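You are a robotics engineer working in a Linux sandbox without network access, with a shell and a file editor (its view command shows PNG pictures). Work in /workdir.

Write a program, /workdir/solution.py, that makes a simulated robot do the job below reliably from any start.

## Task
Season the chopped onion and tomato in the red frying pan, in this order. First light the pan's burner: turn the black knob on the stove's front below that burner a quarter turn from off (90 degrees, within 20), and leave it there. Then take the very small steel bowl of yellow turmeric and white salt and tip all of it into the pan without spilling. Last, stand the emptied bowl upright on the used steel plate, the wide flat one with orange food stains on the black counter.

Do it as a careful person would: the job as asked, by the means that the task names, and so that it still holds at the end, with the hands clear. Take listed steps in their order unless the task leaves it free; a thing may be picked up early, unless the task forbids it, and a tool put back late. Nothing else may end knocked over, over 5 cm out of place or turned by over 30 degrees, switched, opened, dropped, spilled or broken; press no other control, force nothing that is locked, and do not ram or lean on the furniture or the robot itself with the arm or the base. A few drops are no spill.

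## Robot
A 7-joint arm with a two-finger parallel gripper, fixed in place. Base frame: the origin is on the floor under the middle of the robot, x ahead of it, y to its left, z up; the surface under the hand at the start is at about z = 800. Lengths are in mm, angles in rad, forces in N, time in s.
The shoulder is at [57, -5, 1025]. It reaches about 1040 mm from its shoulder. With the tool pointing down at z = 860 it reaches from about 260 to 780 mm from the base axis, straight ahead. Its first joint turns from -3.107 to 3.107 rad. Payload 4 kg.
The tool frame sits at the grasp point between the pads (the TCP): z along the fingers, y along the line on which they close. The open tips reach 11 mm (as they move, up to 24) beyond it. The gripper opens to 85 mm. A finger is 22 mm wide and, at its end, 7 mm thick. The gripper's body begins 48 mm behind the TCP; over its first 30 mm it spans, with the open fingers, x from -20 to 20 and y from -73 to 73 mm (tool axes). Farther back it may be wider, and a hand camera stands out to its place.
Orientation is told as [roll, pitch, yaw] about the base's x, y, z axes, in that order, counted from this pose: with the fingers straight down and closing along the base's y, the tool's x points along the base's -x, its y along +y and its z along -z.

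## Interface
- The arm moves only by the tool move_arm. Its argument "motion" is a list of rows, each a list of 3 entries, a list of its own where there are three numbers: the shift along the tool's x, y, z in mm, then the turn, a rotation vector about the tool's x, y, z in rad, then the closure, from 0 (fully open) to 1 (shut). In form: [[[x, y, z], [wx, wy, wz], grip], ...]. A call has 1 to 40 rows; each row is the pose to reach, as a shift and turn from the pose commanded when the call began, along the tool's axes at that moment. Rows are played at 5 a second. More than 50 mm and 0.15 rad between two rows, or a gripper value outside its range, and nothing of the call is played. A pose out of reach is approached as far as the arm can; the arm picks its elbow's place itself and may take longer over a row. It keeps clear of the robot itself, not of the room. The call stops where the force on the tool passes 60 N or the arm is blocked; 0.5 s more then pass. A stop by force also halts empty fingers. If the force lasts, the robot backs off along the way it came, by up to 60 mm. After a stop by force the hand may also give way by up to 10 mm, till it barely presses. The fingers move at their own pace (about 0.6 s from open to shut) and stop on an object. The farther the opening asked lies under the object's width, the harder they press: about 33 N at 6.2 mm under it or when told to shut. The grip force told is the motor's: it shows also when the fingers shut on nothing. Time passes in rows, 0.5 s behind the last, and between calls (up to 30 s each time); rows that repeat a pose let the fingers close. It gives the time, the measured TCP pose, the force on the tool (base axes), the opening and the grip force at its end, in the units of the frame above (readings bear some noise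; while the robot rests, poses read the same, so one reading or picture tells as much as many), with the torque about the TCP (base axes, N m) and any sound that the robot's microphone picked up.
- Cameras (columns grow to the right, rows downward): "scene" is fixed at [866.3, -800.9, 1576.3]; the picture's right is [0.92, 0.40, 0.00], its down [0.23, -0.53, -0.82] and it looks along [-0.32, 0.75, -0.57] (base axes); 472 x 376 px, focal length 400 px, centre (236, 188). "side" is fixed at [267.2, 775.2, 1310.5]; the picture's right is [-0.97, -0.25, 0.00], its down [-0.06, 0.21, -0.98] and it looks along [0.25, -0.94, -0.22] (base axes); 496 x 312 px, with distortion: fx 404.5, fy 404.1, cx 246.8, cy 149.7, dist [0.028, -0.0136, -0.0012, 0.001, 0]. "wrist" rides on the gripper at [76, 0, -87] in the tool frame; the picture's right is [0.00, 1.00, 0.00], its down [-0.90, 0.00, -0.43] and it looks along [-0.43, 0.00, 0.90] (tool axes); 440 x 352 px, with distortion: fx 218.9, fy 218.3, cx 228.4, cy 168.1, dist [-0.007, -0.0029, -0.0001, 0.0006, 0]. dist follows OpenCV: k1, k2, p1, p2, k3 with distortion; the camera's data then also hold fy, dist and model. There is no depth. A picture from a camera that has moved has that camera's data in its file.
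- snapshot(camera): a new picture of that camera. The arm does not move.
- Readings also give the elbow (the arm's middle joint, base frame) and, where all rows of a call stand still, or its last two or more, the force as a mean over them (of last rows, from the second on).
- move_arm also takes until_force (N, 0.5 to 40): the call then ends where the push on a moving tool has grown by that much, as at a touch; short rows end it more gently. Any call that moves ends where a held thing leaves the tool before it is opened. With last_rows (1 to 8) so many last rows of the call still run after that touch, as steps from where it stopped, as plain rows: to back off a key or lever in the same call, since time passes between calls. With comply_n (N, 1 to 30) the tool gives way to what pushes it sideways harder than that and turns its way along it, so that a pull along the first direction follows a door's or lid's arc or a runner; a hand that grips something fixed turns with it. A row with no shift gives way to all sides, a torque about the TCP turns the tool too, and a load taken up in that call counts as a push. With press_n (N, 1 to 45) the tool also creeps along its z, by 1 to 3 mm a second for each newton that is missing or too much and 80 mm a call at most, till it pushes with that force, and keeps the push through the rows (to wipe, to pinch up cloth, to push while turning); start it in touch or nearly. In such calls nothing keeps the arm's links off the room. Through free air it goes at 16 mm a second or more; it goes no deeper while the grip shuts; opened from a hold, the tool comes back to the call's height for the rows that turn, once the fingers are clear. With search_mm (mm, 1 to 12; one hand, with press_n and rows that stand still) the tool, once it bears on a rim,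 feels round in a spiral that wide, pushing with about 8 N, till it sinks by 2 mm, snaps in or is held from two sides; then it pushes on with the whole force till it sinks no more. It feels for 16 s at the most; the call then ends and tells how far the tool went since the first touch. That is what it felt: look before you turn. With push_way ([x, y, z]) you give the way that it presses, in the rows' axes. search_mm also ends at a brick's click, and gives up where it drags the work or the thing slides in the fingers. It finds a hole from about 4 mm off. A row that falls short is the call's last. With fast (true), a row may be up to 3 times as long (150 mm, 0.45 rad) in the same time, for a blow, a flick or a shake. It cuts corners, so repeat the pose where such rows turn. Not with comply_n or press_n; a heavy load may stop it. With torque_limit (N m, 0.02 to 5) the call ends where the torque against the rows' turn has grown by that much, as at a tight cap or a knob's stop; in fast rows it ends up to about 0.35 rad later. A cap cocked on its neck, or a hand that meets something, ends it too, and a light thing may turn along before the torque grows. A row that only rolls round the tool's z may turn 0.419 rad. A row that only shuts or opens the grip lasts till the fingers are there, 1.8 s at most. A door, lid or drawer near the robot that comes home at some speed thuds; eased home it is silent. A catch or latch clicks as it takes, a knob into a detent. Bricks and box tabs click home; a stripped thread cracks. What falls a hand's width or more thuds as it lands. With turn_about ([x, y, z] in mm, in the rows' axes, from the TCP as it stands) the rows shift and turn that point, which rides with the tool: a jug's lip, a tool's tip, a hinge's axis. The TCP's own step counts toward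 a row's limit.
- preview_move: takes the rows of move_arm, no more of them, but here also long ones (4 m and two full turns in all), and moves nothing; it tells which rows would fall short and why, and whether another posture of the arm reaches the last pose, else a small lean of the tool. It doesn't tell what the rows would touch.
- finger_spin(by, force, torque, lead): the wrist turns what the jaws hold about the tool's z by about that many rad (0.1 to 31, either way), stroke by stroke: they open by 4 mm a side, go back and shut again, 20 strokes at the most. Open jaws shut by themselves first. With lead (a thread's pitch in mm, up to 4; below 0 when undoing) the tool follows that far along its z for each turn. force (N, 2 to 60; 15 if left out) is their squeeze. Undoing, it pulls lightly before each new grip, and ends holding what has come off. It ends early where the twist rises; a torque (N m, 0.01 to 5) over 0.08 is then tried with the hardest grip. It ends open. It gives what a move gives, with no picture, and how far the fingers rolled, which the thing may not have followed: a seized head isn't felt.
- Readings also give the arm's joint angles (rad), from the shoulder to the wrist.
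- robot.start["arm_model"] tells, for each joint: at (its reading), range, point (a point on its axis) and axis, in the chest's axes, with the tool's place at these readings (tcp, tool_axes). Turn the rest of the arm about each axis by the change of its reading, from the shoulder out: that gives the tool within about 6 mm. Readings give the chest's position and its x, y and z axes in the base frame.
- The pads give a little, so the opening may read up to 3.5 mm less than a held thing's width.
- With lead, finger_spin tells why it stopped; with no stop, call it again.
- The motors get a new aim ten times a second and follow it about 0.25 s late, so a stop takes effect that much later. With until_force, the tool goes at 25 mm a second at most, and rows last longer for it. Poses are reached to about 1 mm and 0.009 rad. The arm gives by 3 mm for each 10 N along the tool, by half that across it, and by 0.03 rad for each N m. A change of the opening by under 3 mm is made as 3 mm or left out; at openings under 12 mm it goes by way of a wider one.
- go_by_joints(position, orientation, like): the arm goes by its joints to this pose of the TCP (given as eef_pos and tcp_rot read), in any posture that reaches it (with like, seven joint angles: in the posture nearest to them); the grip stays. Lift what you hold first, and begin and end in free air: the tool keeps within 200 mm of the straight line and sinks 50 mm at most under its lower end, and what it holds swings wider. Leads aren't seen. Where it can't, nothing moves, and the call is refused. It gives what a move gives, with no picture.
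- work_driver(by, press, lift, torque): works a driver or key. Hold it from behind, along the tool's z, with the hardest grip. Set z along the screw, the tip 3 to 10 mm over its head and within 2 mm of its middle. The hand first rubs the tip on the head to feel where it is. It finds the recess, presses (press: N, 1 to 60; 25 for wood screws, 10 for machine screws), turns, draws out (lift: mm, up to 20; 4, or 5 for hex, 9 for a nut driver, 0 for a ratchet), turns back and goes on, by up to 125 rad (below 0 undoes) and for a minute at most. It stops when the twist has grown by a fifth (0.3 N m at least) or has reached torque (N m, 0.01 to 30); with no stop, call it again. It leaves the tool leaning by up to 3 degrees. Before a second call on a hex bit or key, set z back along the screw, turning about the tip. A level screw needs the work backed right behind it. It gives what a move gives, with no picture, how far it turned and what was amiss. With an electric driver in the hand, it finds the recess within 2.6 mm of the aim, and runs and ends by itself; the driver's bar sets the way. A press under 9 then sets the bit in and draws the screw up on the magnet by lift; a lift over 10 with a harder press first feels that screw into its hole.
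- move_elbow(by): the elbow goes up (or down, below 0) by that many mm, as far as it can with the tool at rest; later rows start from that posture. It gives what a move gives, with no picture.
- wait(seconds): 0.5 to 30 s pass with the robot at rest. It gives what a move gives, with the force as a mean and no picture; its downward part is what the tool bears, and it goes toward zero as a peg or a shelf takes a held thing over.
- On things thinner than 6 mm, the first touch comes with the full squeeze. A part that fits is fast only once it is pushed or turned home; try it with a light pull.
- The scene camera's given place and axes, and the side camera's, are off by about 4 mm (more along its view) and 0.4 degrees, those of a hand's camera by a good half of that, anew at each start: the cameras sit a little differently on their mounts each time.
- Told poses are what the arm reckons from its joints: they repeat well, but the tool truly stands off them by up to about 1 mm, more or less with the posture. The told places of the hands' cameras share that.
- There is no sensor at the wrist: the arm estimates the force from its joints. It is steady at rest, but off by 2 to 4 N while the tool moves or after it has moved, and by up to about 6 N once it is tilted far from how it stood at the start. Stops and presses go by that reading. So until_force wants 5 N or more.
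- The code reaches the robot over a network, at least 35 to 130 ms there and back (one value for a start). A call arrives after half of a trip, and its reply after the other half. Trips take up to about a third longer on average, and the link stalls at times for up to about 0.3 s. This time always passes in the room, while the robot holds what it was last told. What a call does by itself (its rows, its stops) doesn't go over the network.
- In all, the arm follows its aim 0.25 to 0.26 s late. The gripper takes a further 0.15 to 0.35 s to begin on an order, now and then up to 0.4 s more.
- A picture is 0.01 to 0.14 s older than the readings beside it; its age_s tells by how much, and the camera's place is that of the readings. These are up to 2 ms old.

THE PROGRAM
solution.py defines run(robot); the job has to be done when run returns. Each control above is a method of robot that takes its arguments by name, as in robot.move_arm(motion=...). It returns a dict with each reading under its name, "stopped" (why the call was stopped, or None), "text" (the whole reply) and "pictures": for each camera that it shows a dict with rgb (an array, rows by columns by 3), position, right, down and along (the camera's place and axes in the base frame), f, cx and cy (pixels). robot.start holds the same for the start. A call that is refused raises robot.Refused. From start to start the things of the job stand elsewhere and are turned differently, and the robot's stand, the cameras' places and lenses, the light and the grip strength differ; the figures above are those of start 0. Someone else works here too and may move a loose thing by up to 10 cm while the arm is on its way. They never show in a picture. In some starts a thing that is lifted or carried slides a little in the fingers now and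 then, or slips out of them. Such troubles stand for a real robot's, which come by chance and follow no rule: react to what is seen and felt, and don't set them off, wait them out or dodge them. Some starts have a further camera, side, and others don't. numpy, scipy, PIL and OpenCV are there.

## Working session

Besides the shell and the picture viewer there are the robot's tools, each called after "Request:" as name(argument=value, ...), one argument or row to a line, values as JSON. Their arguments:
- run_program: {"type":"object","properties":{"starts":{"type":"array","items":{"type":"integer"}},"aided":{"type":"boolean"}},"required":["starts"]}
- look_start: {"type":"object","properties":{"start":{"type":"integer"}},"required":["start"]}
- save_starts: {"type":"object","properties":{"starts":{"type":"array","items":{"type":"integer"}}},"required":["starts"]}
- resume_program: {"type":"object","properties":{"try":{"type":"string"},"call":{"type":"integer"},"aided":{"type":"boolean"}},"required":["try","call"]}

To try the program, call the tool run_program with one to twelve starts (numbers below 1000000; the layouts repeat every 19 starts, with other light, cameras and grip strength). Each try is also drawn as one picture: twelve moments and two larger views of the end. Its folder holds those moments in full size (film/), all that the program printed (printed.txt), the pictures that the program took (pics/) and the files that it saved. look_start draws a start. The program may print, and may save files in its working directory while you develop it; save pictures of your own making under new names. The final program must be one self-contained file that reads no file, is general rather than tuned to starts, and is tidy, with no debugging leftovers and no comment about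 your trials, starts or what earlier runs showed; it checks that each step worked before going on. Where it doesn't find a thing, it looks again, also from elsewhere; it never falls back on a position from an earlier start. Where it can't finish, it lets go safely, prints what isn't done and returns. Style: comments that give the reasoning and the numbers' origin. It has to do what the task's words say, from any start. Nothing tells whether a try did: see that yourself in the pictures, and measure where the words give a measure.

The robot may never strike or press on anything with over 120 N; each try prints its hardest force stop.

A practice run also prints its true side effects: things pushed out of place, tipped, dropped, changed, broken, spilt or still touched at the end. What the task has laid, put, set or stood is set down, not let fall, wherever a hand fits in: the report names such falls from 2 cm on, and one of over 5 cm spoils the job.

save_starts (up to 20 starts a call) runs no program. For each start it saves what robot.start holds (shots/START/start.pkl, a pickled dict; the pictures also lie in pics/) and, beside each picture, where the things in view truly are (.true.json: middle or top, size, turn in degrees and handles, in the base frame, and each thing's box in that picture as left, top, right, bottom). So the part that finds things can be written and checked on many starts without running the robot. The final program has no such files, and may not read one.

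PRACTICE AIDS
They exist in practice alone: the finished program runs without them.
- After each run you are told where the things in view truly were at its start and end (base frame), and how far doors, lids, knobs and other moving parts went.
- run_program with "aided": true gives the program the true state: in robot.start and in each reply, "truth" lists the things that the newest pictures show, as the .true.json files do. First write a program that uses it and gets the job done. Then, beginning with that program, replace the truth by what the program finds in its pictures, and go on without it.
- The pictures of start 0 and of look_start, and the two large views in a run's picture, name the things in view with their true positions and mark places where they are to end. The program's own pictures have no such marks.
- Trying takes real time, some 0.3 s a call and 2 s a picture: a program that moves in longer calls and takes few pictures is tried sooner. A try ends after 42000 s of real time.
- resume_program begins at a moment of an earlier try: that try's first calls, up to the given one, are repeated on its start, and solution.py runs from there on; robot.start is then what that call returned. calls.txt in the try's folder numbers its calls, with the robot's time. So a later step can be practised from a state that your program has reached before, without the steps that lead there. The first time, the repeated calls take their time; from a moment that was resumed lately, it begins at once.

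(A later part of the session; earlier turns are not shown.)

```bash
            self.check(p)

    def set_grip(self, closure):
        self.grip = closure
        self.play([(self.position, self.rotation)])

    def view(self, picture, hide_hand=True):
        """The view of a wrist picture taken at the present pose."""
        picture = dict(picture, position=picture["position"] - self.rotation @ self.camera_offset)
        return View(picture, [solid @ self.rotation.T + self.position for solid in hand_solids(self.gap)
                              if hide_hand])

    def snapshot(self, camera="wrist"):
        return self.robot.snapshot(camera=camera)["pictures"][camera]

    def look(self):
        return self.view(self.snapshot())

    def room_views(self):
        """New views from the fixed cameras, each taken only when it is asked for."""
        return (View(self.snapshot(name)) for name in ("scene", "side") if name in self.robot.start["pictures"])


# ---------------------------------------------------------------- the job

class Cook:
    """The job's steps, and what has been found out so far."""

    # The bowl is held across its rim with the tool pitched 55 degrees. So the fingers stay off what it
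    # stands on, the camera looks into it, and a roll of the wrist tips it.
    BOWL_PITCH = 55

    def __init__(self, robot):
        self.arm = Arm(robot)
        self.pan = self.frame = self.heading = self.knob = self.plate = None
        self.bowl = None            # the middle of its rim, where it last stood
        self.bowl_heading = None    # the tool's heading there
        self.lit = self.poured = self.placed = False

    # ---- looking about

    def look_from_above(self, place, heading):
        """A view from 1200 high, over all that stands on the counter. The camera looks 13 degrees ahead of down."""
        self.arm.travel(at_height(place, COUNTER_Z + 400), aim(38, heading), CAMERA_ON_TOP)
        return self.arm.look()

    def sweep(self, finder, name):
        """Look for a thing with the fixed cameras, then with the hand's along the counter."""
        for view in self.arm.room_views():
            if (place := finder(view)) is not None:
                return place
        for reach, heading in ((520, 0), (480, -35), (480, 35), (420, -70), (420, 70)):
            if (place := finder(self.look_from_above(reach * level(heading), heading))) is not None:
                return place
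        raise Trouble(f"the {name} was not found")

    def survey(self):
        """Find the pan and the way that the stove faces. Gives the view from above."""
        rough = self.sweep(find_pan, "frying pan")
        for back, left in ((250, -50), (190, 0), (280, 60)):
            view = self.look_from_above(rough + turn(UP, bearing(rough)) @ (-back, left, 0), bearing(rough))
            self.pan = find_pan(view)
            if self.pan is not None:
                self.heading = stove_heading(view, self.pan)
                self.frame = turn(UP, self.heading)
                return view
        raise Trouble("the frying pan was not found from close by")

    # ---- the burner

    def before_knob(self, offset, pitch, heading, posture, hop=1.6):
        """Go to an offset (in, left, up) from the knob. Only beneath the hand does the camera face the knob."""
        self.arm.travel(self.knob + self.frame @ offset, aim(pitch, self.heading + heading, False), posture, hop)

    def light_burner(self):
        arm = self.arm
        from_above = self.survey()
        self.knob = at_height(self.pan - BURNER_DEPTH * level(self.heading), KNOB_Z)
        high = (-150, -60, 280), 35, 15, CAMERA_BENEATH     # the heading keeps the last joint off its limit
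        self.before_knob(*high)
        # From here the black fingers stand out against the wall.
        picture = arm.snapshot()
        arm.camera_offset = camera_offset(View(picture), arm.position, arm.rotation, arm.gap)
        views = [arm.view(picture)]

        # The handle juts out at the height of the hand, which is 146 wide. Go down on its far side.
        handle = self.frame.T @ level(handle_heading([from_above, views[0]], self.pan))
        if handle[0] < 0 and abs(handle[1]) < 0.2:
            raise Trouble("the pan's handle hangs over the knob")
        middle = (-110, -math.copysign(40, handle[1]), 90), 42, 5, AT_THE_KNOB
        facing = (-85, 0, 35), 46, 0, AT_THE_KNOB
        reach = 70      # far less than the 344 to the other burner's knob
        for stop in (middle, facing, None):
            knob = find_knob(views[-2:], self.frame, self.knob, reach)
            if knob is not None:
                self.knob, reach = knob, 15
            if stop:
                self.before_knob(*stop, hop=0.6)
                views.append(arm.look())
        if knob is None:
            raise Trouble("the burner's knob was not found")

        self.lit = self.ignite(views[-1], facing)
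        self.before_knob(*middle)
        self.before_knob(*high, hop=0.6)
        if not self.lit:
            raise Trouble("no flame came, so the knob is left at off")

    def ignite(self, view, facing):
        """Turn the knob until it shows a quarter turn and the flame burns; else shut the gas off again."""
        for tries_left in range(TRIES - 1, -1, -1):
            angle = knob_angle(view, self.frame, self.knob)
            if angle is None:
                raise Trouble("the knob's pointer is not to be seen")
            if abs(angle - 90) < 14 and flame_seen(view, self.pan):
                return True
            # The spark comes only on the way up from off. The hand stops 3 degrees short of level, where its
            # lower link is just clear of the counter.
            self.turn_knob(angle, (0, 87) if tries_left else (0,))
            self.arm.grip = OPEN
            self.before_knob(*facing)
            view = self.arm.look()
        return False

    def knob_pose(self, angle, back=0):
        """The hand on the knob's blade (11 thick, from 17 to 34 out of the front), or drawn back from it.

        It comes from above, pitched 55 degrees: flatter, the camera would meet the counter. Drawn back it
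        steepens, or the wrist would come too near the shoulder. The fingers' leading corner (-11, 0, 23 in
        the tool frame) goes to the knob's axis, 2 short of the blade's foot.
        """
        tool = aim(55 - back / 6, 0, False)
        grasp = np.array([-19.0 - back, 0, 2]) - tool @ (-11, 0, 23)
        roll = self.frame @ turn((-1, 0, 0), angle)
        return self.knob + roll @ grasp, roll @ tool

    def beside_knob(self, angle):
        """A pose on the way to or from the knob, raised so that the rolled hand keeps off the counter."""
        position, rotation = self.knob_pose(angle * 2 / 3, 35)
        return position + angle / 3 * UP, rotation

    def turn_knob(self, angle, targets):
        arm = self.arm
        arm.grip = 0.65 + 0.1 * min(angle / 90, 1)      # 30 to 21 wide: a rolled hand has less room
        if angle > 20:
            arm.move(*self.beside_knob(angle))
        arm.move(*self.knob_pose(angle, 26), step=25)
        arm.move(*self.knob_pose(angle), step=8)
        arm.set_grip(SHUT)
        if 7 < arm.gap < 16:
            # All in one call: a halt just past the spark could put the flame out and leave the gas on.
            angles = [angle]
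            for target in targets:
                angles += list(np.linspace(angles[-1], target, math.ceil(abs(target - angles[-1]) / 5) + 1)[1:])
            arm.play([self.knob_pose(a) for a in angles[-40:]], base=self.knob_pose(angle))
            arm.check()
            angle = angles[-1]
        arm.set_grip(0.75)
        arm.move(*self.knob_pose(angle, 26), step=12)
        arm.move(*self.beside_knob(angle), step=25)
        arm.grip = OPEN
        arm.move(self.knob + self.frame @ (-85, 0, 35), aim(46, self.heading, False))

    # ---- the bowl

    def reach_heading(self, place):
        """The tool's heading for a bowl at a place."""
        if place[2] > STOVE_TOP_Z:      # slanted toward the pan, so that the hand's body lies away from it
            return self.heading + math.copysign(25, (self.frame.T @ (self.pan - place))[1])

        def strain(heading):    # the arm bends freely with its wrist about 450 from the shoulder
            wrist = place - WRIST_LENGTH * aim(self.BOWL_PITCH, heading)[:, 2]
            return abs(np.linalg.norm(wrist - self.arm.chain.shoulder) - 450) + 0.3 * abs(heading - 25)

        return min(bearing(place) + np.arange(0, 125, 5), key=strain)

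    def spot_bowl(self, near):
        """Look for the bowl from above, round the given place first."""
        full = not self.poured
        for offset in ((-40, 0, 0), (-120, -150, 0), (-120, 150, 0), (-220, -300, 0)):
            place = near + self.frame @ offset
            place *= max(1, 420 / apart(place, 0))      # nearer the base the arm would be cramped
            view = self.look_from_above(place, bearing(place))
            if (pan := find_pan(view)) is not None:
                self.pan = pan
            if (bowl := find_bowl(view, place, 300, full)) is not None:
                return bowl
        raise Trouble("the bowl was not found standing upright" + " with its spices" * full)

    def close_in(self):
        """Bring the open fingers round the bowl, looking at each stage. False if it is no longer there."""
        arm = self.arm
        stages = [(70, 90, 35, 40), (50, 0, self.BOWL_PITCH, 25), (4, -2, self.BOWL_PITCH, 10)]
        stage = 0
        for _ in range(4 * TRIES):
            if stage == 0:
                self.bowl_heading = self.reach_heading(self.bowl)
            back, up, pitch, step = stages[stage]
            along = aim(self.BOWL_PITCH, self.bowl_heading)[:, 2]
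            arm.move(self.bowl - back * along + up * UP, aim(pitch, self.bowl_heading), step)
            view = arm.look()
            bowl = find_bowl(view, self.bowl, 130, not self.poured)
            # The open fingers leave 8 to either side of the bowl.
            if bowl is not None and np.linalg.norm(bowl - self.bowl) < (15, 8, 5)[stage]:
                self.bowl, stage = bowl, stage + 1
                if stage == len(stages):
                    return True
                continue
            for back, up, pitch, step in stages[:stage][::-1]:
                arm.move(self.bowl - back * along + up * UP, aim(pitch, self.bowl_heading), step)
            if bowl is None:
                return False
            self.bowl, stage = bowl, 0
        raise Trouble("the bowl does not stay in its place")

    def in_hand(self):
        """A new view, and in it the middle of the held bowl's rim and its axis (None if it is not made out)."""
        view = self.arm.view(self.arm.snapshot(), hide_hand=False)
        return view, find_held_bowl(view, self.arm.position + 4 * self.arm.rotation[:, 2] + 2 * UP, not self.poured)

    def held_well(self):
        _, held = self.in_hand()
        return (held is not None and np.linalg.norm(held[0] - self.arm.position) < 18
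                and held[1][2] > math.cos(math.radians(22)))

    def take_bowl(self):
        """Grip the bowl and lift it by 30. One that sits badly is put back and gripped anew."""
        arm = self.arm
        known = False
        for _ in range(TRIES):
            if not known:
                self.bowl = self.spot_bowl(self.pan - 180 * level(self.heading + 30) if self.bowl is None else self.bowl)
            known = self.close_in()
            if not known:
                continue
            arm.set_grip(SHUT)      # the full force: under a lighter grip the bowl can swing on its rim
            if arm.gap < 55:
                self.release()
                continue
            arm.holding = True
            arm.move(arm.position + 30 * UP - 12 * level(self.bowl_heading), step=6)
            if self.held_well():
                return
            self.set_down(self.bowl)
        raise Trouble("the bowl could not be gripped well")

    def set_down(self, rim):
        """Lower the bowl till its foot touches, with its rim at about the given place, and let go."""
        arm = self.arm
        over = rim - 3 * level(bearing(arm.rotation[:, 2]))
        arm.move(over + 14 * UP, step=12)
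        # The force reading drifts by up to 4 N, so a touch is 6 N, and one that comes early is felt for again.
        for _ in range(3):
            heights = np.arange(arm.position[2] - 2, rim[2] - 14, -2.0)
            arm.play([(at_height(over, z), arm.rotation) for z in heights], until_force=6)
            if arm.position[2] < rim[2] + 6:
                break
        self.release()

    def release(self):
        arm = self.arm
        arm.holding = False
        arm.set_grip(OPEN)
        arm.move(arm.position - 50 * arm.rotation[:, 2] + 10 * UP, step=15)

    # ---- pouring

    def pour_pose(self, tip):
        """The pose that tips the bowl by that angle, its lip over the pan's middle and as low as the hand allows.

        The lip lies 40 degrees to the right of the tool's heading, and the heading is kept. So the wrist
        mostly rolls, and the hand stays on the robot's side of the pan, away from the wall.
        """
        heading = self.pour_heading
        lip = level(heading - 40)
        tipped = turn(np.cross(UP, lip), tip)
        tool = aim(self.BOWL_PITCH, heading)
        tipped = turn(UP, heading - bearing(tipped @ tool[:, 2])) @ tipped
        rotation = tipped @ tool
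        lowest = np.min(HAND_BALLS[:, :3] @ rotation[2] - HAND_BALLS[:, 3])
        # The bowl's foot swings 46 round the TCP; the handle stands 20 over the rim.
        height = PAN_RIM_Z + max(64, 24 - lowest)
        return at_height(self.pan - tipped @ lip * BOWL_RADIUS, height), rotation

    def pour(self):
        arm = self.arm
        self.pour_heading = self.heading + 25
        over, rotation = self.pour_pose(0)
        arm.move(at_height(arm.position, over[2]), step=15)
        # Look once more where the pan is, from beside it and with the bowl out of the way.
        if (pan := find_pan(arm.look())) is not None:
            self.pan = pan
        arm.move(*self.pour_pose(0), step=20)
        # The powder begins to slide past 90 degrees and has gone by 120; the rest is for a bowl that sits askew.
        for most, shakes in ((140, 0), (150, 3), (150, 5)):
            arm.follow([self.pour_pose(tip) for tip in np.linspace(0, most, 41)[1:]])
            arm.follow([self.pour_pose(most - 6 * (row % 2)) for row in range(2 * shakes + 1)] + [self.pour_pose(most)] * 4)
            arm.follow([self.pour_pose(tip) for tip in np.linspace(most, 0, 33)[1:]])
            self.poured = True
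            view, held = self.in_hand()
            held = held or (arm.position, UP)
            print('left', turmeric_left(view, *held))
            self.poured = turmeric_left(view, *held) < 2    # less than a grain
            if self.poured:
                return
        raise Trouble("some spice stays in the bowl")

    # ---- the plate

    def stand_on_plate(self):
        arm = self.arm
        if apart(arm.position, self.pan) < 230:     # back over the rim before going down
            arm.move(at_height(self.pan - 230 * level(self.heading + 25), max(arm.position[2], PAN_RIM_Z + 60)), step=25)
        for view in arm.room_views():
            if (plate := find_plate(view)) is not None:
                self.plate = plate
                break
        # Come down in stages, and follow the plate if it has been moved meanwhile.
        stages = [(60, 160), (20, 70)]
        stage = 0
        for _ in range(3 * TRIES):
            rim = at_height(self.plate, PLATE_FLOOR_Z + BOWL_HEIGHT)
            if stage == len(stages):
                break
            heading = self.reach_heading(rim)
            back, up = stages[stage]
            arm.move(rim - back * level(heading) + up * UP, aim(self.BOWL_PITCH, heading), step=25)
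            plate = fit_plate(arm.look(), self.plate, 130)
            if plate is None:
                plate = next((p for p in map(find_plate, arm.room_views()) if p is not None), None)
            if plate is None:
                raise Trouble("the plate is no longer to be seen")
            stage = stage + 1 if apart(plate, self.plate) < 30 else 0
            self.plate = plate
        else:
            raise Trouble("the plate does not stay in its place")
        self.set_down(rim)
        self.bowl, self.bowl_heading = rim, heading

        view = arm.look()
        bowl, plate = find_bowl(view, rim, 100, False), fit_plate(view, self.plate, 130)
        print('end', bowl, plate)
        # The plate's flat floor has a radius of 95, the bowl's foot one of 24.
        self.placed = bowl is not None and apart(bowl, self.plate if plate is None else plate) < 65
        arm.move(arm.position + 100 * UP, aim(40, heading))

    def season(self):
        self.plate = self.sweep(find_plate, "used plate")
        for _ in range(TRIES):
            try:
                self.take_bowl()
                if not self.poured:
                    self.pour()
                self.stand_on_plate()
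            except Slipped as slip:
                print(f"{slip}; looking for it")
                self.bowl = self.arm.position
                self.arm.set_grip(OPEN)
                self.arm.move(at_height(self.arm.position, max(self.arm.position[2], PAN_RIM_Z + 100)))
            if self.placed:
                return
        raise Trouble("the bowl would not stand on the plate")

    def withdraw(self):
        """After trouble: put a held bowl back where it stood, open the hand and draw it clear."""
        arm = self.arm
        if arm.holding:
            height = max(arm.position[2], PAN_RIM_Z + 100)
            arm.move(at_height(arm.position, height), step=20)
            arm.move(arm.position, aim(self.BOWL_PITCH, bearing(arm.rotation[:, 2])), step=20)
            arm.move(at_height(self.bowl, height), aim(self.BOWL_PITCH, self.bowl_heading), step=20)
            self.set_down(self.bowl)
        else:
            arm.set_grip(min(arm.grip, 0.75))
            arm.move(arm.position - 30 * arm.rotation[:, 2] + 10 * UP, step=12)


def run(robot):
    cook = Cook(robot)
    try:
        cook.light_burner()
        cook.season()
    except (Trouble, robot.Refused) as trouble:
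        print(f"Stopping: {trouble}.")
        try:
            cook.withdraw()
        except (Trouble, robot.Refused) as further:
            print(f"The hand could not be drawn clear: {further}.")
    for done, step in ((cook.lit, "lighting the burner"), (cook.poured, "tipping the spices into the pan"),
                       (cook.placed, "standing the bowl on the plate")):
        print(f"{'Done' if done else 'NOT done'}: {step}.")
E
cat > dev/build.sh <<'E'
#!/bin/bash
cd /workdir; cat dev/final.py $1 dev/harness.py > solution.py; python3 -c "import ast;ast.parse(open('solution.py').read())"
E
sed -i "s#^for f in sorted.*#exec(compile(open('/workdir/dev/final.py').read(),'/workdir/dev/final.py','exec'))#; s/hand_solids(np.array(st\['eef_pos'\]),rpyR(st\['tcp_rot'\]),st\['finger_gap'\])/hs(np.array(st['eef_pos']),rpyR(st['tcp_rot']),st['finger_gap'])/; s/hand_solids(e\[3\],e\[4\],gap))/hs(e[3],e[4],gap) if len(e)<7 or e[6]=='wrist' else ())/; s/ if cam=='wrist' else None)/ if cam=='wrist' else ())/; s/im=v.rgb\[:,:,::-1\].astype(np.uint8).copy()/im=cv2.cvtColor(v.grey.astype(np.uint8),cv2.COLOR_GRAY2BGR)/; s/1-v.free/v.hidden/" dev/load.py; echo "def hs(p,R,gap): return [s@R.T+p for s in hand_solids(gap)]" >> dev/load.py
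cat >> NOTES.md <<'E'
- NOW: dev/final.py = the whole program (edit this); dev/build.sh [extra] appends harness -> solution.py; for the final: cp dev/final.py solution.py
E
cat > dev/t11.py <<'E'
from load import *
import time
S=starts(); print(Chain(S[0][1]).points)
t=time.time()
for f,k in ((find_pan,'pan'),(find_plate,'plate')):
  for cam in ('scene','side'):
    print(k,cam,[None if (p:=f(sview(st,cam))) is None else round(apart(p,P[k])) for s,st,P in S])
print((time.time()-t)/152)
for d in sorted(glob.glob('runs/022*')):
    l=pickle.load(open(d+'/log.pkl','rb')); P=places(l[1][2]); K=P['knob']; F=np.eye(3); vs=[lview(e) for e in l]; t=time.time()
    k=find_knob(vs[1:2],F,K+[10,10,0],70); t1=time.time()-t; k=find_knob(vs[2:4],F,k,15)
    print(k-K,round(t1,1),knob_angle(vs[3],F,k),knob_angle(vs[4],F,k),flame_seen(vs[3],P['pan']),flame_seen(vs[4],P['pan']),end=' '); t=time.time()
    print(find_bowl(vs[5],K,300,True)-P['bowl'],round(time.time()-t,1))
E
python3 dev/t11.py; dev/build.sh
```

```text
[[  60.1   -0.   896.3]
 [  57.4   -4.6 1024.7]
 [  69.1  -19.  1234.4]
 [  89.   -23.9 1443.8]
 [ 219.8 -169.9 1514.8]
 [ 283.9 -246.2 1551. ]
 [ 284.2 -246.4 1383.5]]
pan scene [12, 7, 11, 26, 20, 7, 11, 4, 15, 6, 6, 17, 12, 6, 8, 10, 4, 24, 7, 13, 15, 10, 6, 9, 10, 4, 3, 12, 6, 3, 11, 3, 12, 6, 10, 10, 6, 6]
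pan side [11, 1, 31, 21, 16, 13, 32, 32, 48, 5, 5, 11, 26, 4, None, 13, 22, 7, 31, 16, 9, 16, 11, 12, 16, 50, 4, 7, None, 8, 35, 24, 4, 14, 12, 30, 12, 9]
plate scene [11, 4, 12, 7, 15, 5, 7, 6, 10, 1, 9, 12, 11, 3, 10, 7, 6, 10, 2, None, 6, 9, 8, 7, 8, 1, 4, 12, 4, 2, 10, 8, 11, 6, 1, 8, 6, 10]
plate side [3, 4, 6, 5, 2, 3, 4, 3, 5, 7, 6, 12, 5, 3, 5, 6, 6, 3, 5, 10, 1, 5, 5, 6, 3, 13, 6, 4, 4, 5, 2, 3, 5, 13, 4, 7, 2, 6]
0.19329101474661575
[-0.2 -1.3  1.5] 0.2 0.0 88.0 False True [-2.1  2.3  0. ] 0.4
[-1.1 -1.6  0. ] 0.2 0.0 90.0 False True [1.4 0.8 0. ] 0.3
[ 1.8 -1.1 -2. ] 0.2 0.0 90.0 False True [-1.7 -0.7  0. ] 0.3
[ 0.2 -1.3  1.5] 0.2 2.0 90.0 False True [-1.4 -1.   0. ] 0.4
```

```bash
cd /workdir && wc dev/final.py && sed -n 1,420p dev/final.py
```

```text
  875  5395 42447 dev/final.py
"""Light the burner under the frying pan, tip the spice bowl into the pan, stand the bowl on the used plate.

Lengths are in mm in the base frame and angles in degrees; joint angles are in rad.
Only the things' sizes and looks are known beforehand. Where they stand is found in the pictures.
"""
import math

import cv2
import numpy as np
from scipy.ndimage import map_coordinates
from scipy.optimize import least_squares
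from scipy.spatial.transform import Rotation

# The counter's height is given with the robot. The things' own sizes are measured in calibrated pictures.
COUNTER_Z = 800.0
STOVE_TOP_Z = COUNTER_Z + 117
KNOB_Z = COUNTER_Z + 68
BURNER_DEPTH = 155.0                # from the stove's front to the middle of a burner
PAN_RIM_Z = COUNTER_Z + 191
PAN_RADIUS = 119.0
PLATE_RIM_Z = COUNTER_Z + 20
PLATE_FLOOR_Z = COUNTER_Z + 4
PLATE_RADIUS = 121.0
BOWL_HEIGHT = 31.0
BOWL_RADIUS = 34.9                  # to the middle of the rim's bright band
BOWL_FLOOR_DEPTH = 23.5             # where the wall curves into the floor
BOWL_FLOOR_RADIUS = 25.2

# Rough joint angles. They only choose among the arm's postures for a pose, always with the elbow up.
CAMERA_ON_TOP = np.array([0.0, 0.1, 0.0, 1.7, 0.0, 1.0, 0.0])
CAMERA_BENEATH = np.array([-0.6, 0.0, -0.3, 1.9, -0.3, 0.8, -2.5])
# The quarter turn swings the wrist left and down. An elbow that begins on the right stays high meanwhile.
AT_THE_KNOB = np.array([-0.75, 0.55, -0.9, 2.4, -0.6, -0.6, -2.35])

# Balls (x, y, z, radius; tool frame) that enclose the finger links, the gripper, the cameras and the wrist.
HAND_BALLS = np.array([(0, 45, 0, 14), (0, -45, 0, 14), (0, 50, -25, 16), (0, -50, -25, 16),
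                       (0, 55, -60, 22), (0, -55, -60, 22), (0, 50, -90, 22), (0, -50, -90, 22),
                       (0, 0, -110, 42), (-45, 0, -120, 30), (88, 0, -103, 24),
                       (65, 25, -180, 24), (65, -25, -180, 24), (0, 0, -309, 55)], float)
WRIST_LENGTH = 309.0                # from the TCP back to the wrist's middle, by the arm's model

UP = np.array([0.0, 0.0, 1.0])
TOOL_DOWN = np.diag([-1.0, 1.0, -1.0])
OPEN, SHUT = 0.0, 1.0
TRIES = 4


class Trouble(Exception):
    """A step cannot be finished."""


class Slipped(Trouble):
    """The bowl has left the fingers."""


# ---------------------------------------------------------------- geometry

def turn(axis, degrees):
    axis = np.asarray(axis, float)
    return Rotation.from_rotvec(axis / np.linalg.norm(axis) * math.radians(degrees)).as_matrix()


def level(heading):
    """The level unit vector of a heading (or of each of many)."""
    angle = np.radians(heading)
    return np.stack([np.cos(angle), np.sin(angle), 0 * angle], -1)


def bearing(vector):
    return math.degrees(math.atan2(vector[1], vector[0]))


def at_height(point, z):
    return np.array([point[0], point[1], z])


def apart(first, second):
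    """The level distance between two points."""
    return float(np.linalg.norm((first - second)[:2]))


def aim(pitch, heading, camera_on_top=True):
    """The tool pitched from straight down toward a heading, its fingers closing level."""
    return turn(UP, heading) @ turn((0, 1, 0), -pitch) @ TOOL_DOWN @ turn(UP, 180 * camera_on_top)


def plan(middle, reach, step):
    """A level square grid of points round a point."""
    ticks = np.arange(-reach, reach + step / 2, step)
    x, y = np.meshgrid(ticks, ticks, indexing="ij")
    return np.stack([x, y, 0 * x], -1) + middle


def circles(centres, radius, normals=UP):
    """Sixty points round each centre."""
    normals = np.broadcast_to(normals, centres.shape)
    first = np.cross(normals, (0.6, 0.8, 0.0))
    first /= np.linalg.norm(first, axis=-1, keepdims=True)
    ring = radius * level(np.arange(0, 360, 6))
    return centres[:, None] + ring[:, :1] * first[:, None] + ring[:, 1:2] * np.cross(normals, first)[:, None]


# ---------------------------------------------------------------- pictures

class View:
    """A picture with its camera's model. Solids (clouds of points) hide what lies behind them."""

    def __init__(self, picture, solids=()):
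        self.origin = np.array(picture["position"], float)
        self.axes = np.array([picture["right"], picture["down"], picture["along"]], float)
        self.focal = np.array([picture["f"], picture.get("fy", picture["f"])], float)
        self.middle = np.array([picture["cx"], picture["cy"]], float) - 0.5
        self.dist = picture.get("dist", [0.0] * 5)
        rgb = cv2.GaussianBlur(np.asarray(picture["rgb"], np.float32), (0, 0), 0.6)     # evens out the grain
        hue, self.saturation, self.value = cv2.split(cv2.cvtColor(rgb / 255, cv2.COLOR_RGB2HSV))
        self.hue = (hue + 180) % 360 - 180
        self.grey = rgb.mean(axis=2)
        self.hidden = np.zeros(self.grey.shape, np.uint8)
        for solid in solids:
            cv2.fillConvexPoly(self.hidden, cv2.convexHull(np.round(self.project(solid)).astype(np.int32)), 1)

    def project(self, points):
        local = (points - self.origin) @ self.axes.T
        depth = np.maximum(local[..., 2], 1.0)
        x, y = local[..., 0] / depth, local[..., 1] / depth
        k1, k2, p1, p2, k3 = self.dist
        r2 = np.minimum(x * x + y * y, 3.0)     # far outside the picture the lens model would fold back
        gain = 1 + r2 * (k1 + r2 * (k2 + r2 * k3))
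        bent = [x * gain + 2 * p1 * x * y + p2 * (r2 + 2 * x * x),
                y * gain + 2 * p2 * x * y + p1 * (r2 + 2 * y * y)]
        return np.stack(bent, -1) * self.focal + self.middle

    def read(self, points, image=None):
        """The brightness (or another image's value) at points in space; NaN where they are not seen."""
        image = np.where(self.hidden, np.nan, self.grey if image is None else image)
        column, row = np.moveaxis(self.project(points), -1, 0)
        return map_coordinates(image, [row, column], order=1, cval=np.nan)

    def coloured(self, hues, saturation, value):
        return ((self.hue > hues[0]) & (self.hue < hues[1])
                & (self.saturation > saturation) & (self.value > value))

    def pixel_size(self, place):
        return np.linalg.norm(place - self.origin) / self.focal[0]


def hand_solids(gap):
    """The fingers, their links and the palm as the wrist camera sees them (tool frame)."""
    tip = 24 - gap / 7      # the tips reach from 24 when shut to 11 when open
    finger = [(x, gap / 2 + y, z) for x in (-11, 11) for y in (-1, 9) for z in (tip, -30)]
    link = [(x, gap / 2 + y, z) for x in (-13, 13) for y, z in ((3, -26), (22, -26), (-14, -62), (32, -62))]
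    palm = [(x, y, -48) for x in (-20, 13) for y in (-40, 40)]
    return [np.array(part) * (1, side, 1) for part in (finger, link) for side in (1, -1)] + [np.array(palm)]


def step_down(light, dark):
    """How clearly the first is the lighter, from -1 to 1. A ratio, so the room's light does not matter;
    it levels off near 3:2, so that a few strong edges cannot outvote a whole faint outline."""
    return np.tanh(6 * (light - dark) / (light + dark + 20))


def seen_mean(values, least=1.0):
    """The mean of the seen values along the last axis, lowered where less than that share is seen."""
    return np.nansum(values, axis=-1) / np.maximum(np.isfinite(values).sum(axis=-1), least * values.shape[-1])


def ring_mean(values, inner, outer, step, least=0.3):
    """The same for a plan's values, over a ring round each of its points."""
    distance = np.linalg.norm(plan(0, step * math.ceil(outer / step), step), axis=-1)
    kernel = ((distance >= inner) & (distance <= outer)).astype(float)
    total, seen = (cv2.filter2D(layer.astype(float), -1, kernel / kernel.sum(), borderType=cv2.BORDER_CONSTANT)
                   for layer in (np.nan_to_num(values), np.isfinite(values)))
    return total / np.maximum(seen, least)


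def peak(points, scores):
    index = np.unravel_index(np.argmax(scores), scores.shape)
    return points[index], float(scores[index])


def climb(score, start, spread):
    """The top of a score near a start, by a cross-entropy search. The score rates many candidates at once."""
    random = np.random.default_rng(0)
    mean, root = np.array(start, float), np.diag(spread)
    for _ in range(14):
        candidates = mean + random.standard_normal((300, len(mean))) @ root
        best = candidates[np.argsort(score(candidates))[-25:]]
        scatter = (best - mean).T @ (best - mean) / len(best) + 1e-6 * np.diag(np.square(spread))
        mean, root = best.mean(axis=0), np.linalg.cholesky(scatter).T
    return mean, float(score(mean[None])[0])


def search(score, points, spread):
    """The best of many points, refined."""
    points = points.reshape(-1, 3)
    scores = np.concatenate([score(points[first:first + 4000]) for first in range(0, len(points), 4000)])
    return climb(score, peak(points, scores)[0], spread)


def camera_offset(view, position, rotation, gap):
    """How far the open fingertips appear from where they are (tool frame): the wrist camera's mounting error."""
    edges = [((11, 1, 8.5), (11, 6, 8.5), (0, 0, 1)),       # each edge's two ends and its outward direction
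             ((9, 0, 8.5), (-9, 0, 8.5), (0, -1, 0)),
             ((-11, 0, 5.5), (-11, 0, -22), (0, -1, 0))]
    outlines = [np.vstack([(np.linspace(a, b, 6) + (0, gap / 2, 0) + lean * np.array(outward)) * (1, side, 1)
                           for a, b, outward in edges for side in (1, -1)]) for lean in (0.7, -0.7)]

    def score(offsets):
        light, dark = (view.read((outline + offsets[:, None]) @ rotation.T + position) for outline in outlines)
        return seen_mean((light - dark) / (light + dark + 20))

    offset, contrast = climb(score, np.zeros(3), (2.5, 2.5, 2.5))
    # The mount is off by a few mm at most. Without contrast, or with more than that, the fit means nothing.
    return offset if contrast > 0.1 and np.linalg.norm(offset) < 10 else np.zeros(3)


# ---------------------------------------------------------------- finding the things
# Each finder scores a model of the thing from 0 to 1, and gives None below a limit that is
# well under a clear view's score and above that of the look-alikes.

def find_pan(view):
    """The middle of the pan's rim. Within a dark ring lies a disc of warm colours with bits of tomato red."""
    step, sunk = 5, 16      # the food's top lies that far under the rim
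    points = plan(np.array([500, 0, PAN_RIM_Z]), 700, step)
    food = view.read(points - sunk * UP, view.coloured((0, 46), 0.25, 0.35))
    tomato = view.read(points - sunk * UP, view.coloured((-10, 23), 0.55, 0.4))
    dark = view.value < 0.33
    guess, likeness = peak(points, ring_mean(food, 0, 90, step, 0.8)
                           * np.minimum(ring_mean(tomato, 0, 85, step) / 0.03, 1)
                           * np.minimum(ring_mean(view.read(points - 6 * UP, dark), 95, 112, step) / 0.25, 1))
    if likeness < 0.7:
        return None
    width = 1.2 * view.pixel_size(guess)

    def score(centres):
        inner, outer = (view.read(circles(centres, PAN_RADIUS + side * width)) for side in (-1, 1))
        return seen_mean(step_down(outer, inner) * view.read(circles(centres, PAN_RADIUS - 8), dark), 0.7)

    pan, quality = search(score, plan(guess, 40, 2), (2, 2, 0.001))
    return pan if quality > 0.42 else guess     # a faint rim is a worse guide than the food


def stove_heading(view, pan):
    """The heading into the stove's front: square to the longest straight edges round the pan."""
    step, reach = 2, 330
    points = plan(at_height(pan, STOVE_TOP_Z), reach, step)
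    slopes = np.nan_to_num(np.stack(np.gradient(np.log(view.read(points) + 20)), -1)).reshape(-1, 2)
    offsets = (points - pan)[..., :2].reshape(-1, 2)

    def sharpness(heading):
        way = level(heading)[:2]
        return np.square(np.bincount(np.round((offsets @ way + 2 * reach) / step).astype(int), slopes @ way)).sum()

    return max(bearing(pan) + np.arange(-40, 40, 0.25), key=sharpness)


def handle_heading(views, pan):
    """The heading of the pan's handle: a black bar, 26 wide, that ends 290 from the middle, just over the rim."""
    headings = np.arange(360.0)
    spine = pan + 10 * UP + level(headings)[:, None] * np.arange(160, 280, 5)[:, None]
    across = level(headings + 90)[:, None]
    scores = 0
    for view in views:
        bar = sum(view.read(spine + side * across) for side in (-7, 0, 7)) / 3
        flanks = np.minimum(view.read(spine - 24 * across), view.read(spine + 24 * across))
        scores = scores + seen_mean(step_down(flanks, bar), 0.7)
    return peak(headings, scores)[0]


def mark_outline(middle, half_width, half_height):
    """Points just inside and just outside a white mark, as (in, left, up) from the knob's foot."""
    along = np.linspace(-0.8, 0.8, 5)
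    border = np.array([(0, a * half_width, s * half_height, 0, 0, s) for a in along for s in (-1, 1)]
                      + [(0, s * half_width, a * half_height, 0, s, 0) for a in along for s in (-1, 1)])
    return np.array([middle + border[:, :3] + margin * border[:, 3:] for margin in (-1.2, 1.6)])


POINTER = mark_outline((-34, 0, 11.3), 1.5, 6)
# The labels OFF, HIGH and LOW and the pointer at off, with weights. From above the knob half hides LOW.
KNOB_MARKS = [(mark_outline((0, 0, 32.8), 10.5, 4), 0.25), (mark_outline((0, 40.4, 0), 10.5, 4), 0.25),
              (mark_outline((0, 0, -34.5), 10.5, 4), 0.125), (POINTER, 0.375)]


def mark_score(view, outline, knobs, frame):
    return seen_mean(step_down(*(view.read(knobs[:, None] + part @ frame.T) for part in outline)))


def find_knob(views, frame, near, reach):
    """The point where the knob's axis meets the stove's front."""
    def score(knobs):
        return sum(weight * mark_score(view, outline, knobs, frame)
                   for view in views for outline, weight in KNOB_MARKS) / len(views)

    knob, quality = search(score, plan(near, reach, 1.5), (2, 2, 2))
    return knob if quality > 0.38 else None


def knob_angle(view, frame, knob):
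    """How far the pointer stands from off toward HIGH."""
    angles = np.arange(-20.0, 200.0, 2.0)
    knobs = knob + np.array([frame @ (0, y, z) for y in (-1, 0, 1) for z in (-1, 0, 1)])    # 1 mm of leeway
    angle, quality = peak(angles, np.array([mark_score(view, POINTER @ turn((-1, 0, 0), a).T, knobs, frame).mean()
                                            for a in angles]))
    return angle if quality > 0.3 else None


def flame_seen(view, pan):
    """The flame is a strong blue band, about 80 by 14, between the stove's top and the pan."""
    across = level(bearing(pan - view.origin) + 90)
    window = np.array([at_height(pan, STOVE_TOP_Z + z) + y * across for y in range(-60, 61) for z in range(45)])
    return np.nansum(view.read(window, view.coloured((200, 250), 0.45, 0.35) | view.coloured((-160, -110), 0.45, 0.35))) > 100


def turmeric(view):
    """Turmeric is more orange than the yellow board, and a purer colour than the food."""
    return view.coloured((33, 47), 0.66, 0.25)


def bowl_score(view, centres, full, normals=UP):
    """The rim is a thin bright band. An empty bowl also shows its floor, brighter than the wall round it."""
    width = max(2.2, 1.8 * view.pixel_size(centres[0]))
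    inner, rim, outer = (view.read(circles(centres, BOWL_RADIUS + side * width, normals)) for side in (-1, 0, 1))
    score = seen_mean(step_down(rim, inner) + step_down(rim, outer), 0.7) / 2
    if full:
        return score
    floor, wall = (view.read(circles(centres - BOWL_FLOOR_DEPTH * normals, BOWL_FLOOR_RADIUS + side * width, normals))
                   for side in (-0.5, 0.5))
    return (score + seen_mean(step_down(floor, wall), 0.7)) / 2


def find_bowl(view, near, reach, full):
    """The middle of the rim of the bowl that stands upright on the stove, or on the counter or plate."""
    step, best, least = 2, None, 0.36 if full else 0.29
    for support in (STOVE_TOP_Z, (COUNTER_Z + PLATE_FLOOR_Z) / 2):
        points = plan(at_height(near, support + BOWL_HEIGHT), reach, step)
        if full:    # the turmeric tells the bowl from the steel lid and the other bowls
            points = points[ring_mean(view.read(points - 15 * UP, turmeric(view)), 0, 30, step) > 0.1]
        if points.size:
            bowl, quality = search(lambda centres: bowl_score(view, centres, full), points, (1, 1, 1.5))
            # Size tells depth only roughly, so slide along the line of sight to the height of what it stands on.
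            sight, rise = bowl - view.origin, support + BOWL_HEIGHT - bowl[2]
            if quality > least and abs(rise) < 0.1 * abs(sight[2]):
                best, least = bowl + sight * rise / sight[2], quality
    return best


def find_held_bowl(view, centre, full):
    """The middle of the held bowl's rim and its upward axis; the tilt is good to about 6 degrees."""
    def normals(fits):
        return Rotation.from_rotvec(fits[:, 3:] @ view.axes[:2]).apply(UP)

    fit, quality = climb(lambda fits: bowl_score(view, fits[:, :3], full, normals(fits)),
                         np.r_[centre, 0, 0], (3, 3, 3, 0.1, 0.1))
    return (fit[:3], normals(fit[None])[0]) if quality > 0.4 else None


def turmeric_left(view, centre, normal):
    """The area of turmeric on the bowl's floor, in mm². The wall is left out, for it mirrors the food."""
    floor = plan(0, BOWL_FLOOR_RADIUS, 1).reshape(-1, 3)
    floor = floor[np.linalg.norm(floor, axis=1) < BOWL_FLOOR_RADIUS] + centre - BOWL_FLOOR_DEPTH * normal
    return np.nansum(view.read(floor, view.coloured((25, 50), 0.5, 0.2)))


def fit_plate(view, near, reach):
    """The middle of the plate's rim, bright against the black counter."""
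    width = 1.5 * view.pixel_size(near)

    def score(centres):
        inner, outer = (view.read(circles(centres, PLATE_RADIUS + side * width)) for side in (-1, 1))
        return seen_mean(step_down(inner, outer), 0.45)

    plate, quality = search(score, plan(near, reach, 2), (2, 2, 0.001))
    return plate if quality > 0.55 else None


def find_plate(view):
    """The used plate: a bright, colourless disc with pale orange stains."""
    step = 4
    points = plan(np.array([400, 0, PLATE_RIM_Z]), 800, step)
    grey = view.read(points)
    inside = ring_mean(grey, 0, PLATE_RADIUS - 4, step)
    outside = ring_mean(grey, PLATE_RADIUS + 4, PLATE_RADIUS + 30, step, 0.1)
    plain = view.read(points, view.saturation < 0.22)
    stains = view.read(points - 15 * UP, view.coloured((20, 50), 0.2, 0.4) & (view.saturation < 0.7))
    guess, likeness = peak(points, (inside - outside) / (inside + outside + 20)
                           * ring_mean(plain, 0, PLATE_RADIUS, step)
                           * np.minimum(ring_mean(stains, 0, 85, step) / 0.05, 1))
    return fit_plate(view, guess, 24) if likeness > 0.15 else None


# ---------------------------------------------------------------- the arm

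class Chain:
    """The arm's kinematics, from the model that the robot gives."""

    def __init__(self, start):
        model, chest = start["arm_model"], np.array(start["chest axes"])
        self.zero, self.limits = np.array(model["at"]), np.array(model["range"]).T
        self.points = np.array(model["point"]) @ chest + start["chest position"]
        self.axes = np.array(model["axis"]) @ chest
        self.tcp = np.array(model["tcp"]) @ chest + start["chest position"]
        self.tool = (np.array(model["tool_axes"]) @ chest).T
        self.shoulder = self.points[1]

    def pose(self, joints):
        turns = Rotation.from_rotvec(self.axes * (joints - self.zero)[:, None]).as_matrix()
        position, rotation = self.tcp, self.tool
        for point, joint in zip(self.points[::-1], turns[::-1]):
            position, rotation = point + joint @ (position - point), joint @ rotation
        return position, rotation

    def solve(self, position, rotation, near):
        """Joint angles for a pose, kept off their limits and drawn lightly toward the given ones."""
        def misfit(joints):
            p, r = self.pose(joints)
            return np.r_[(p - position) / 100, 2 * Rotation.from_matrix(r @ rotation.T).as_rotvec(),
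                         0.02 * (joints - near)]

        low, high = self.limits[0] + 0.05, self.limits[1] - 0.05
        return least_squares(misfit, np.clip(near, low + 0.001, high - 0.001), bounds=(low, high)).x
```

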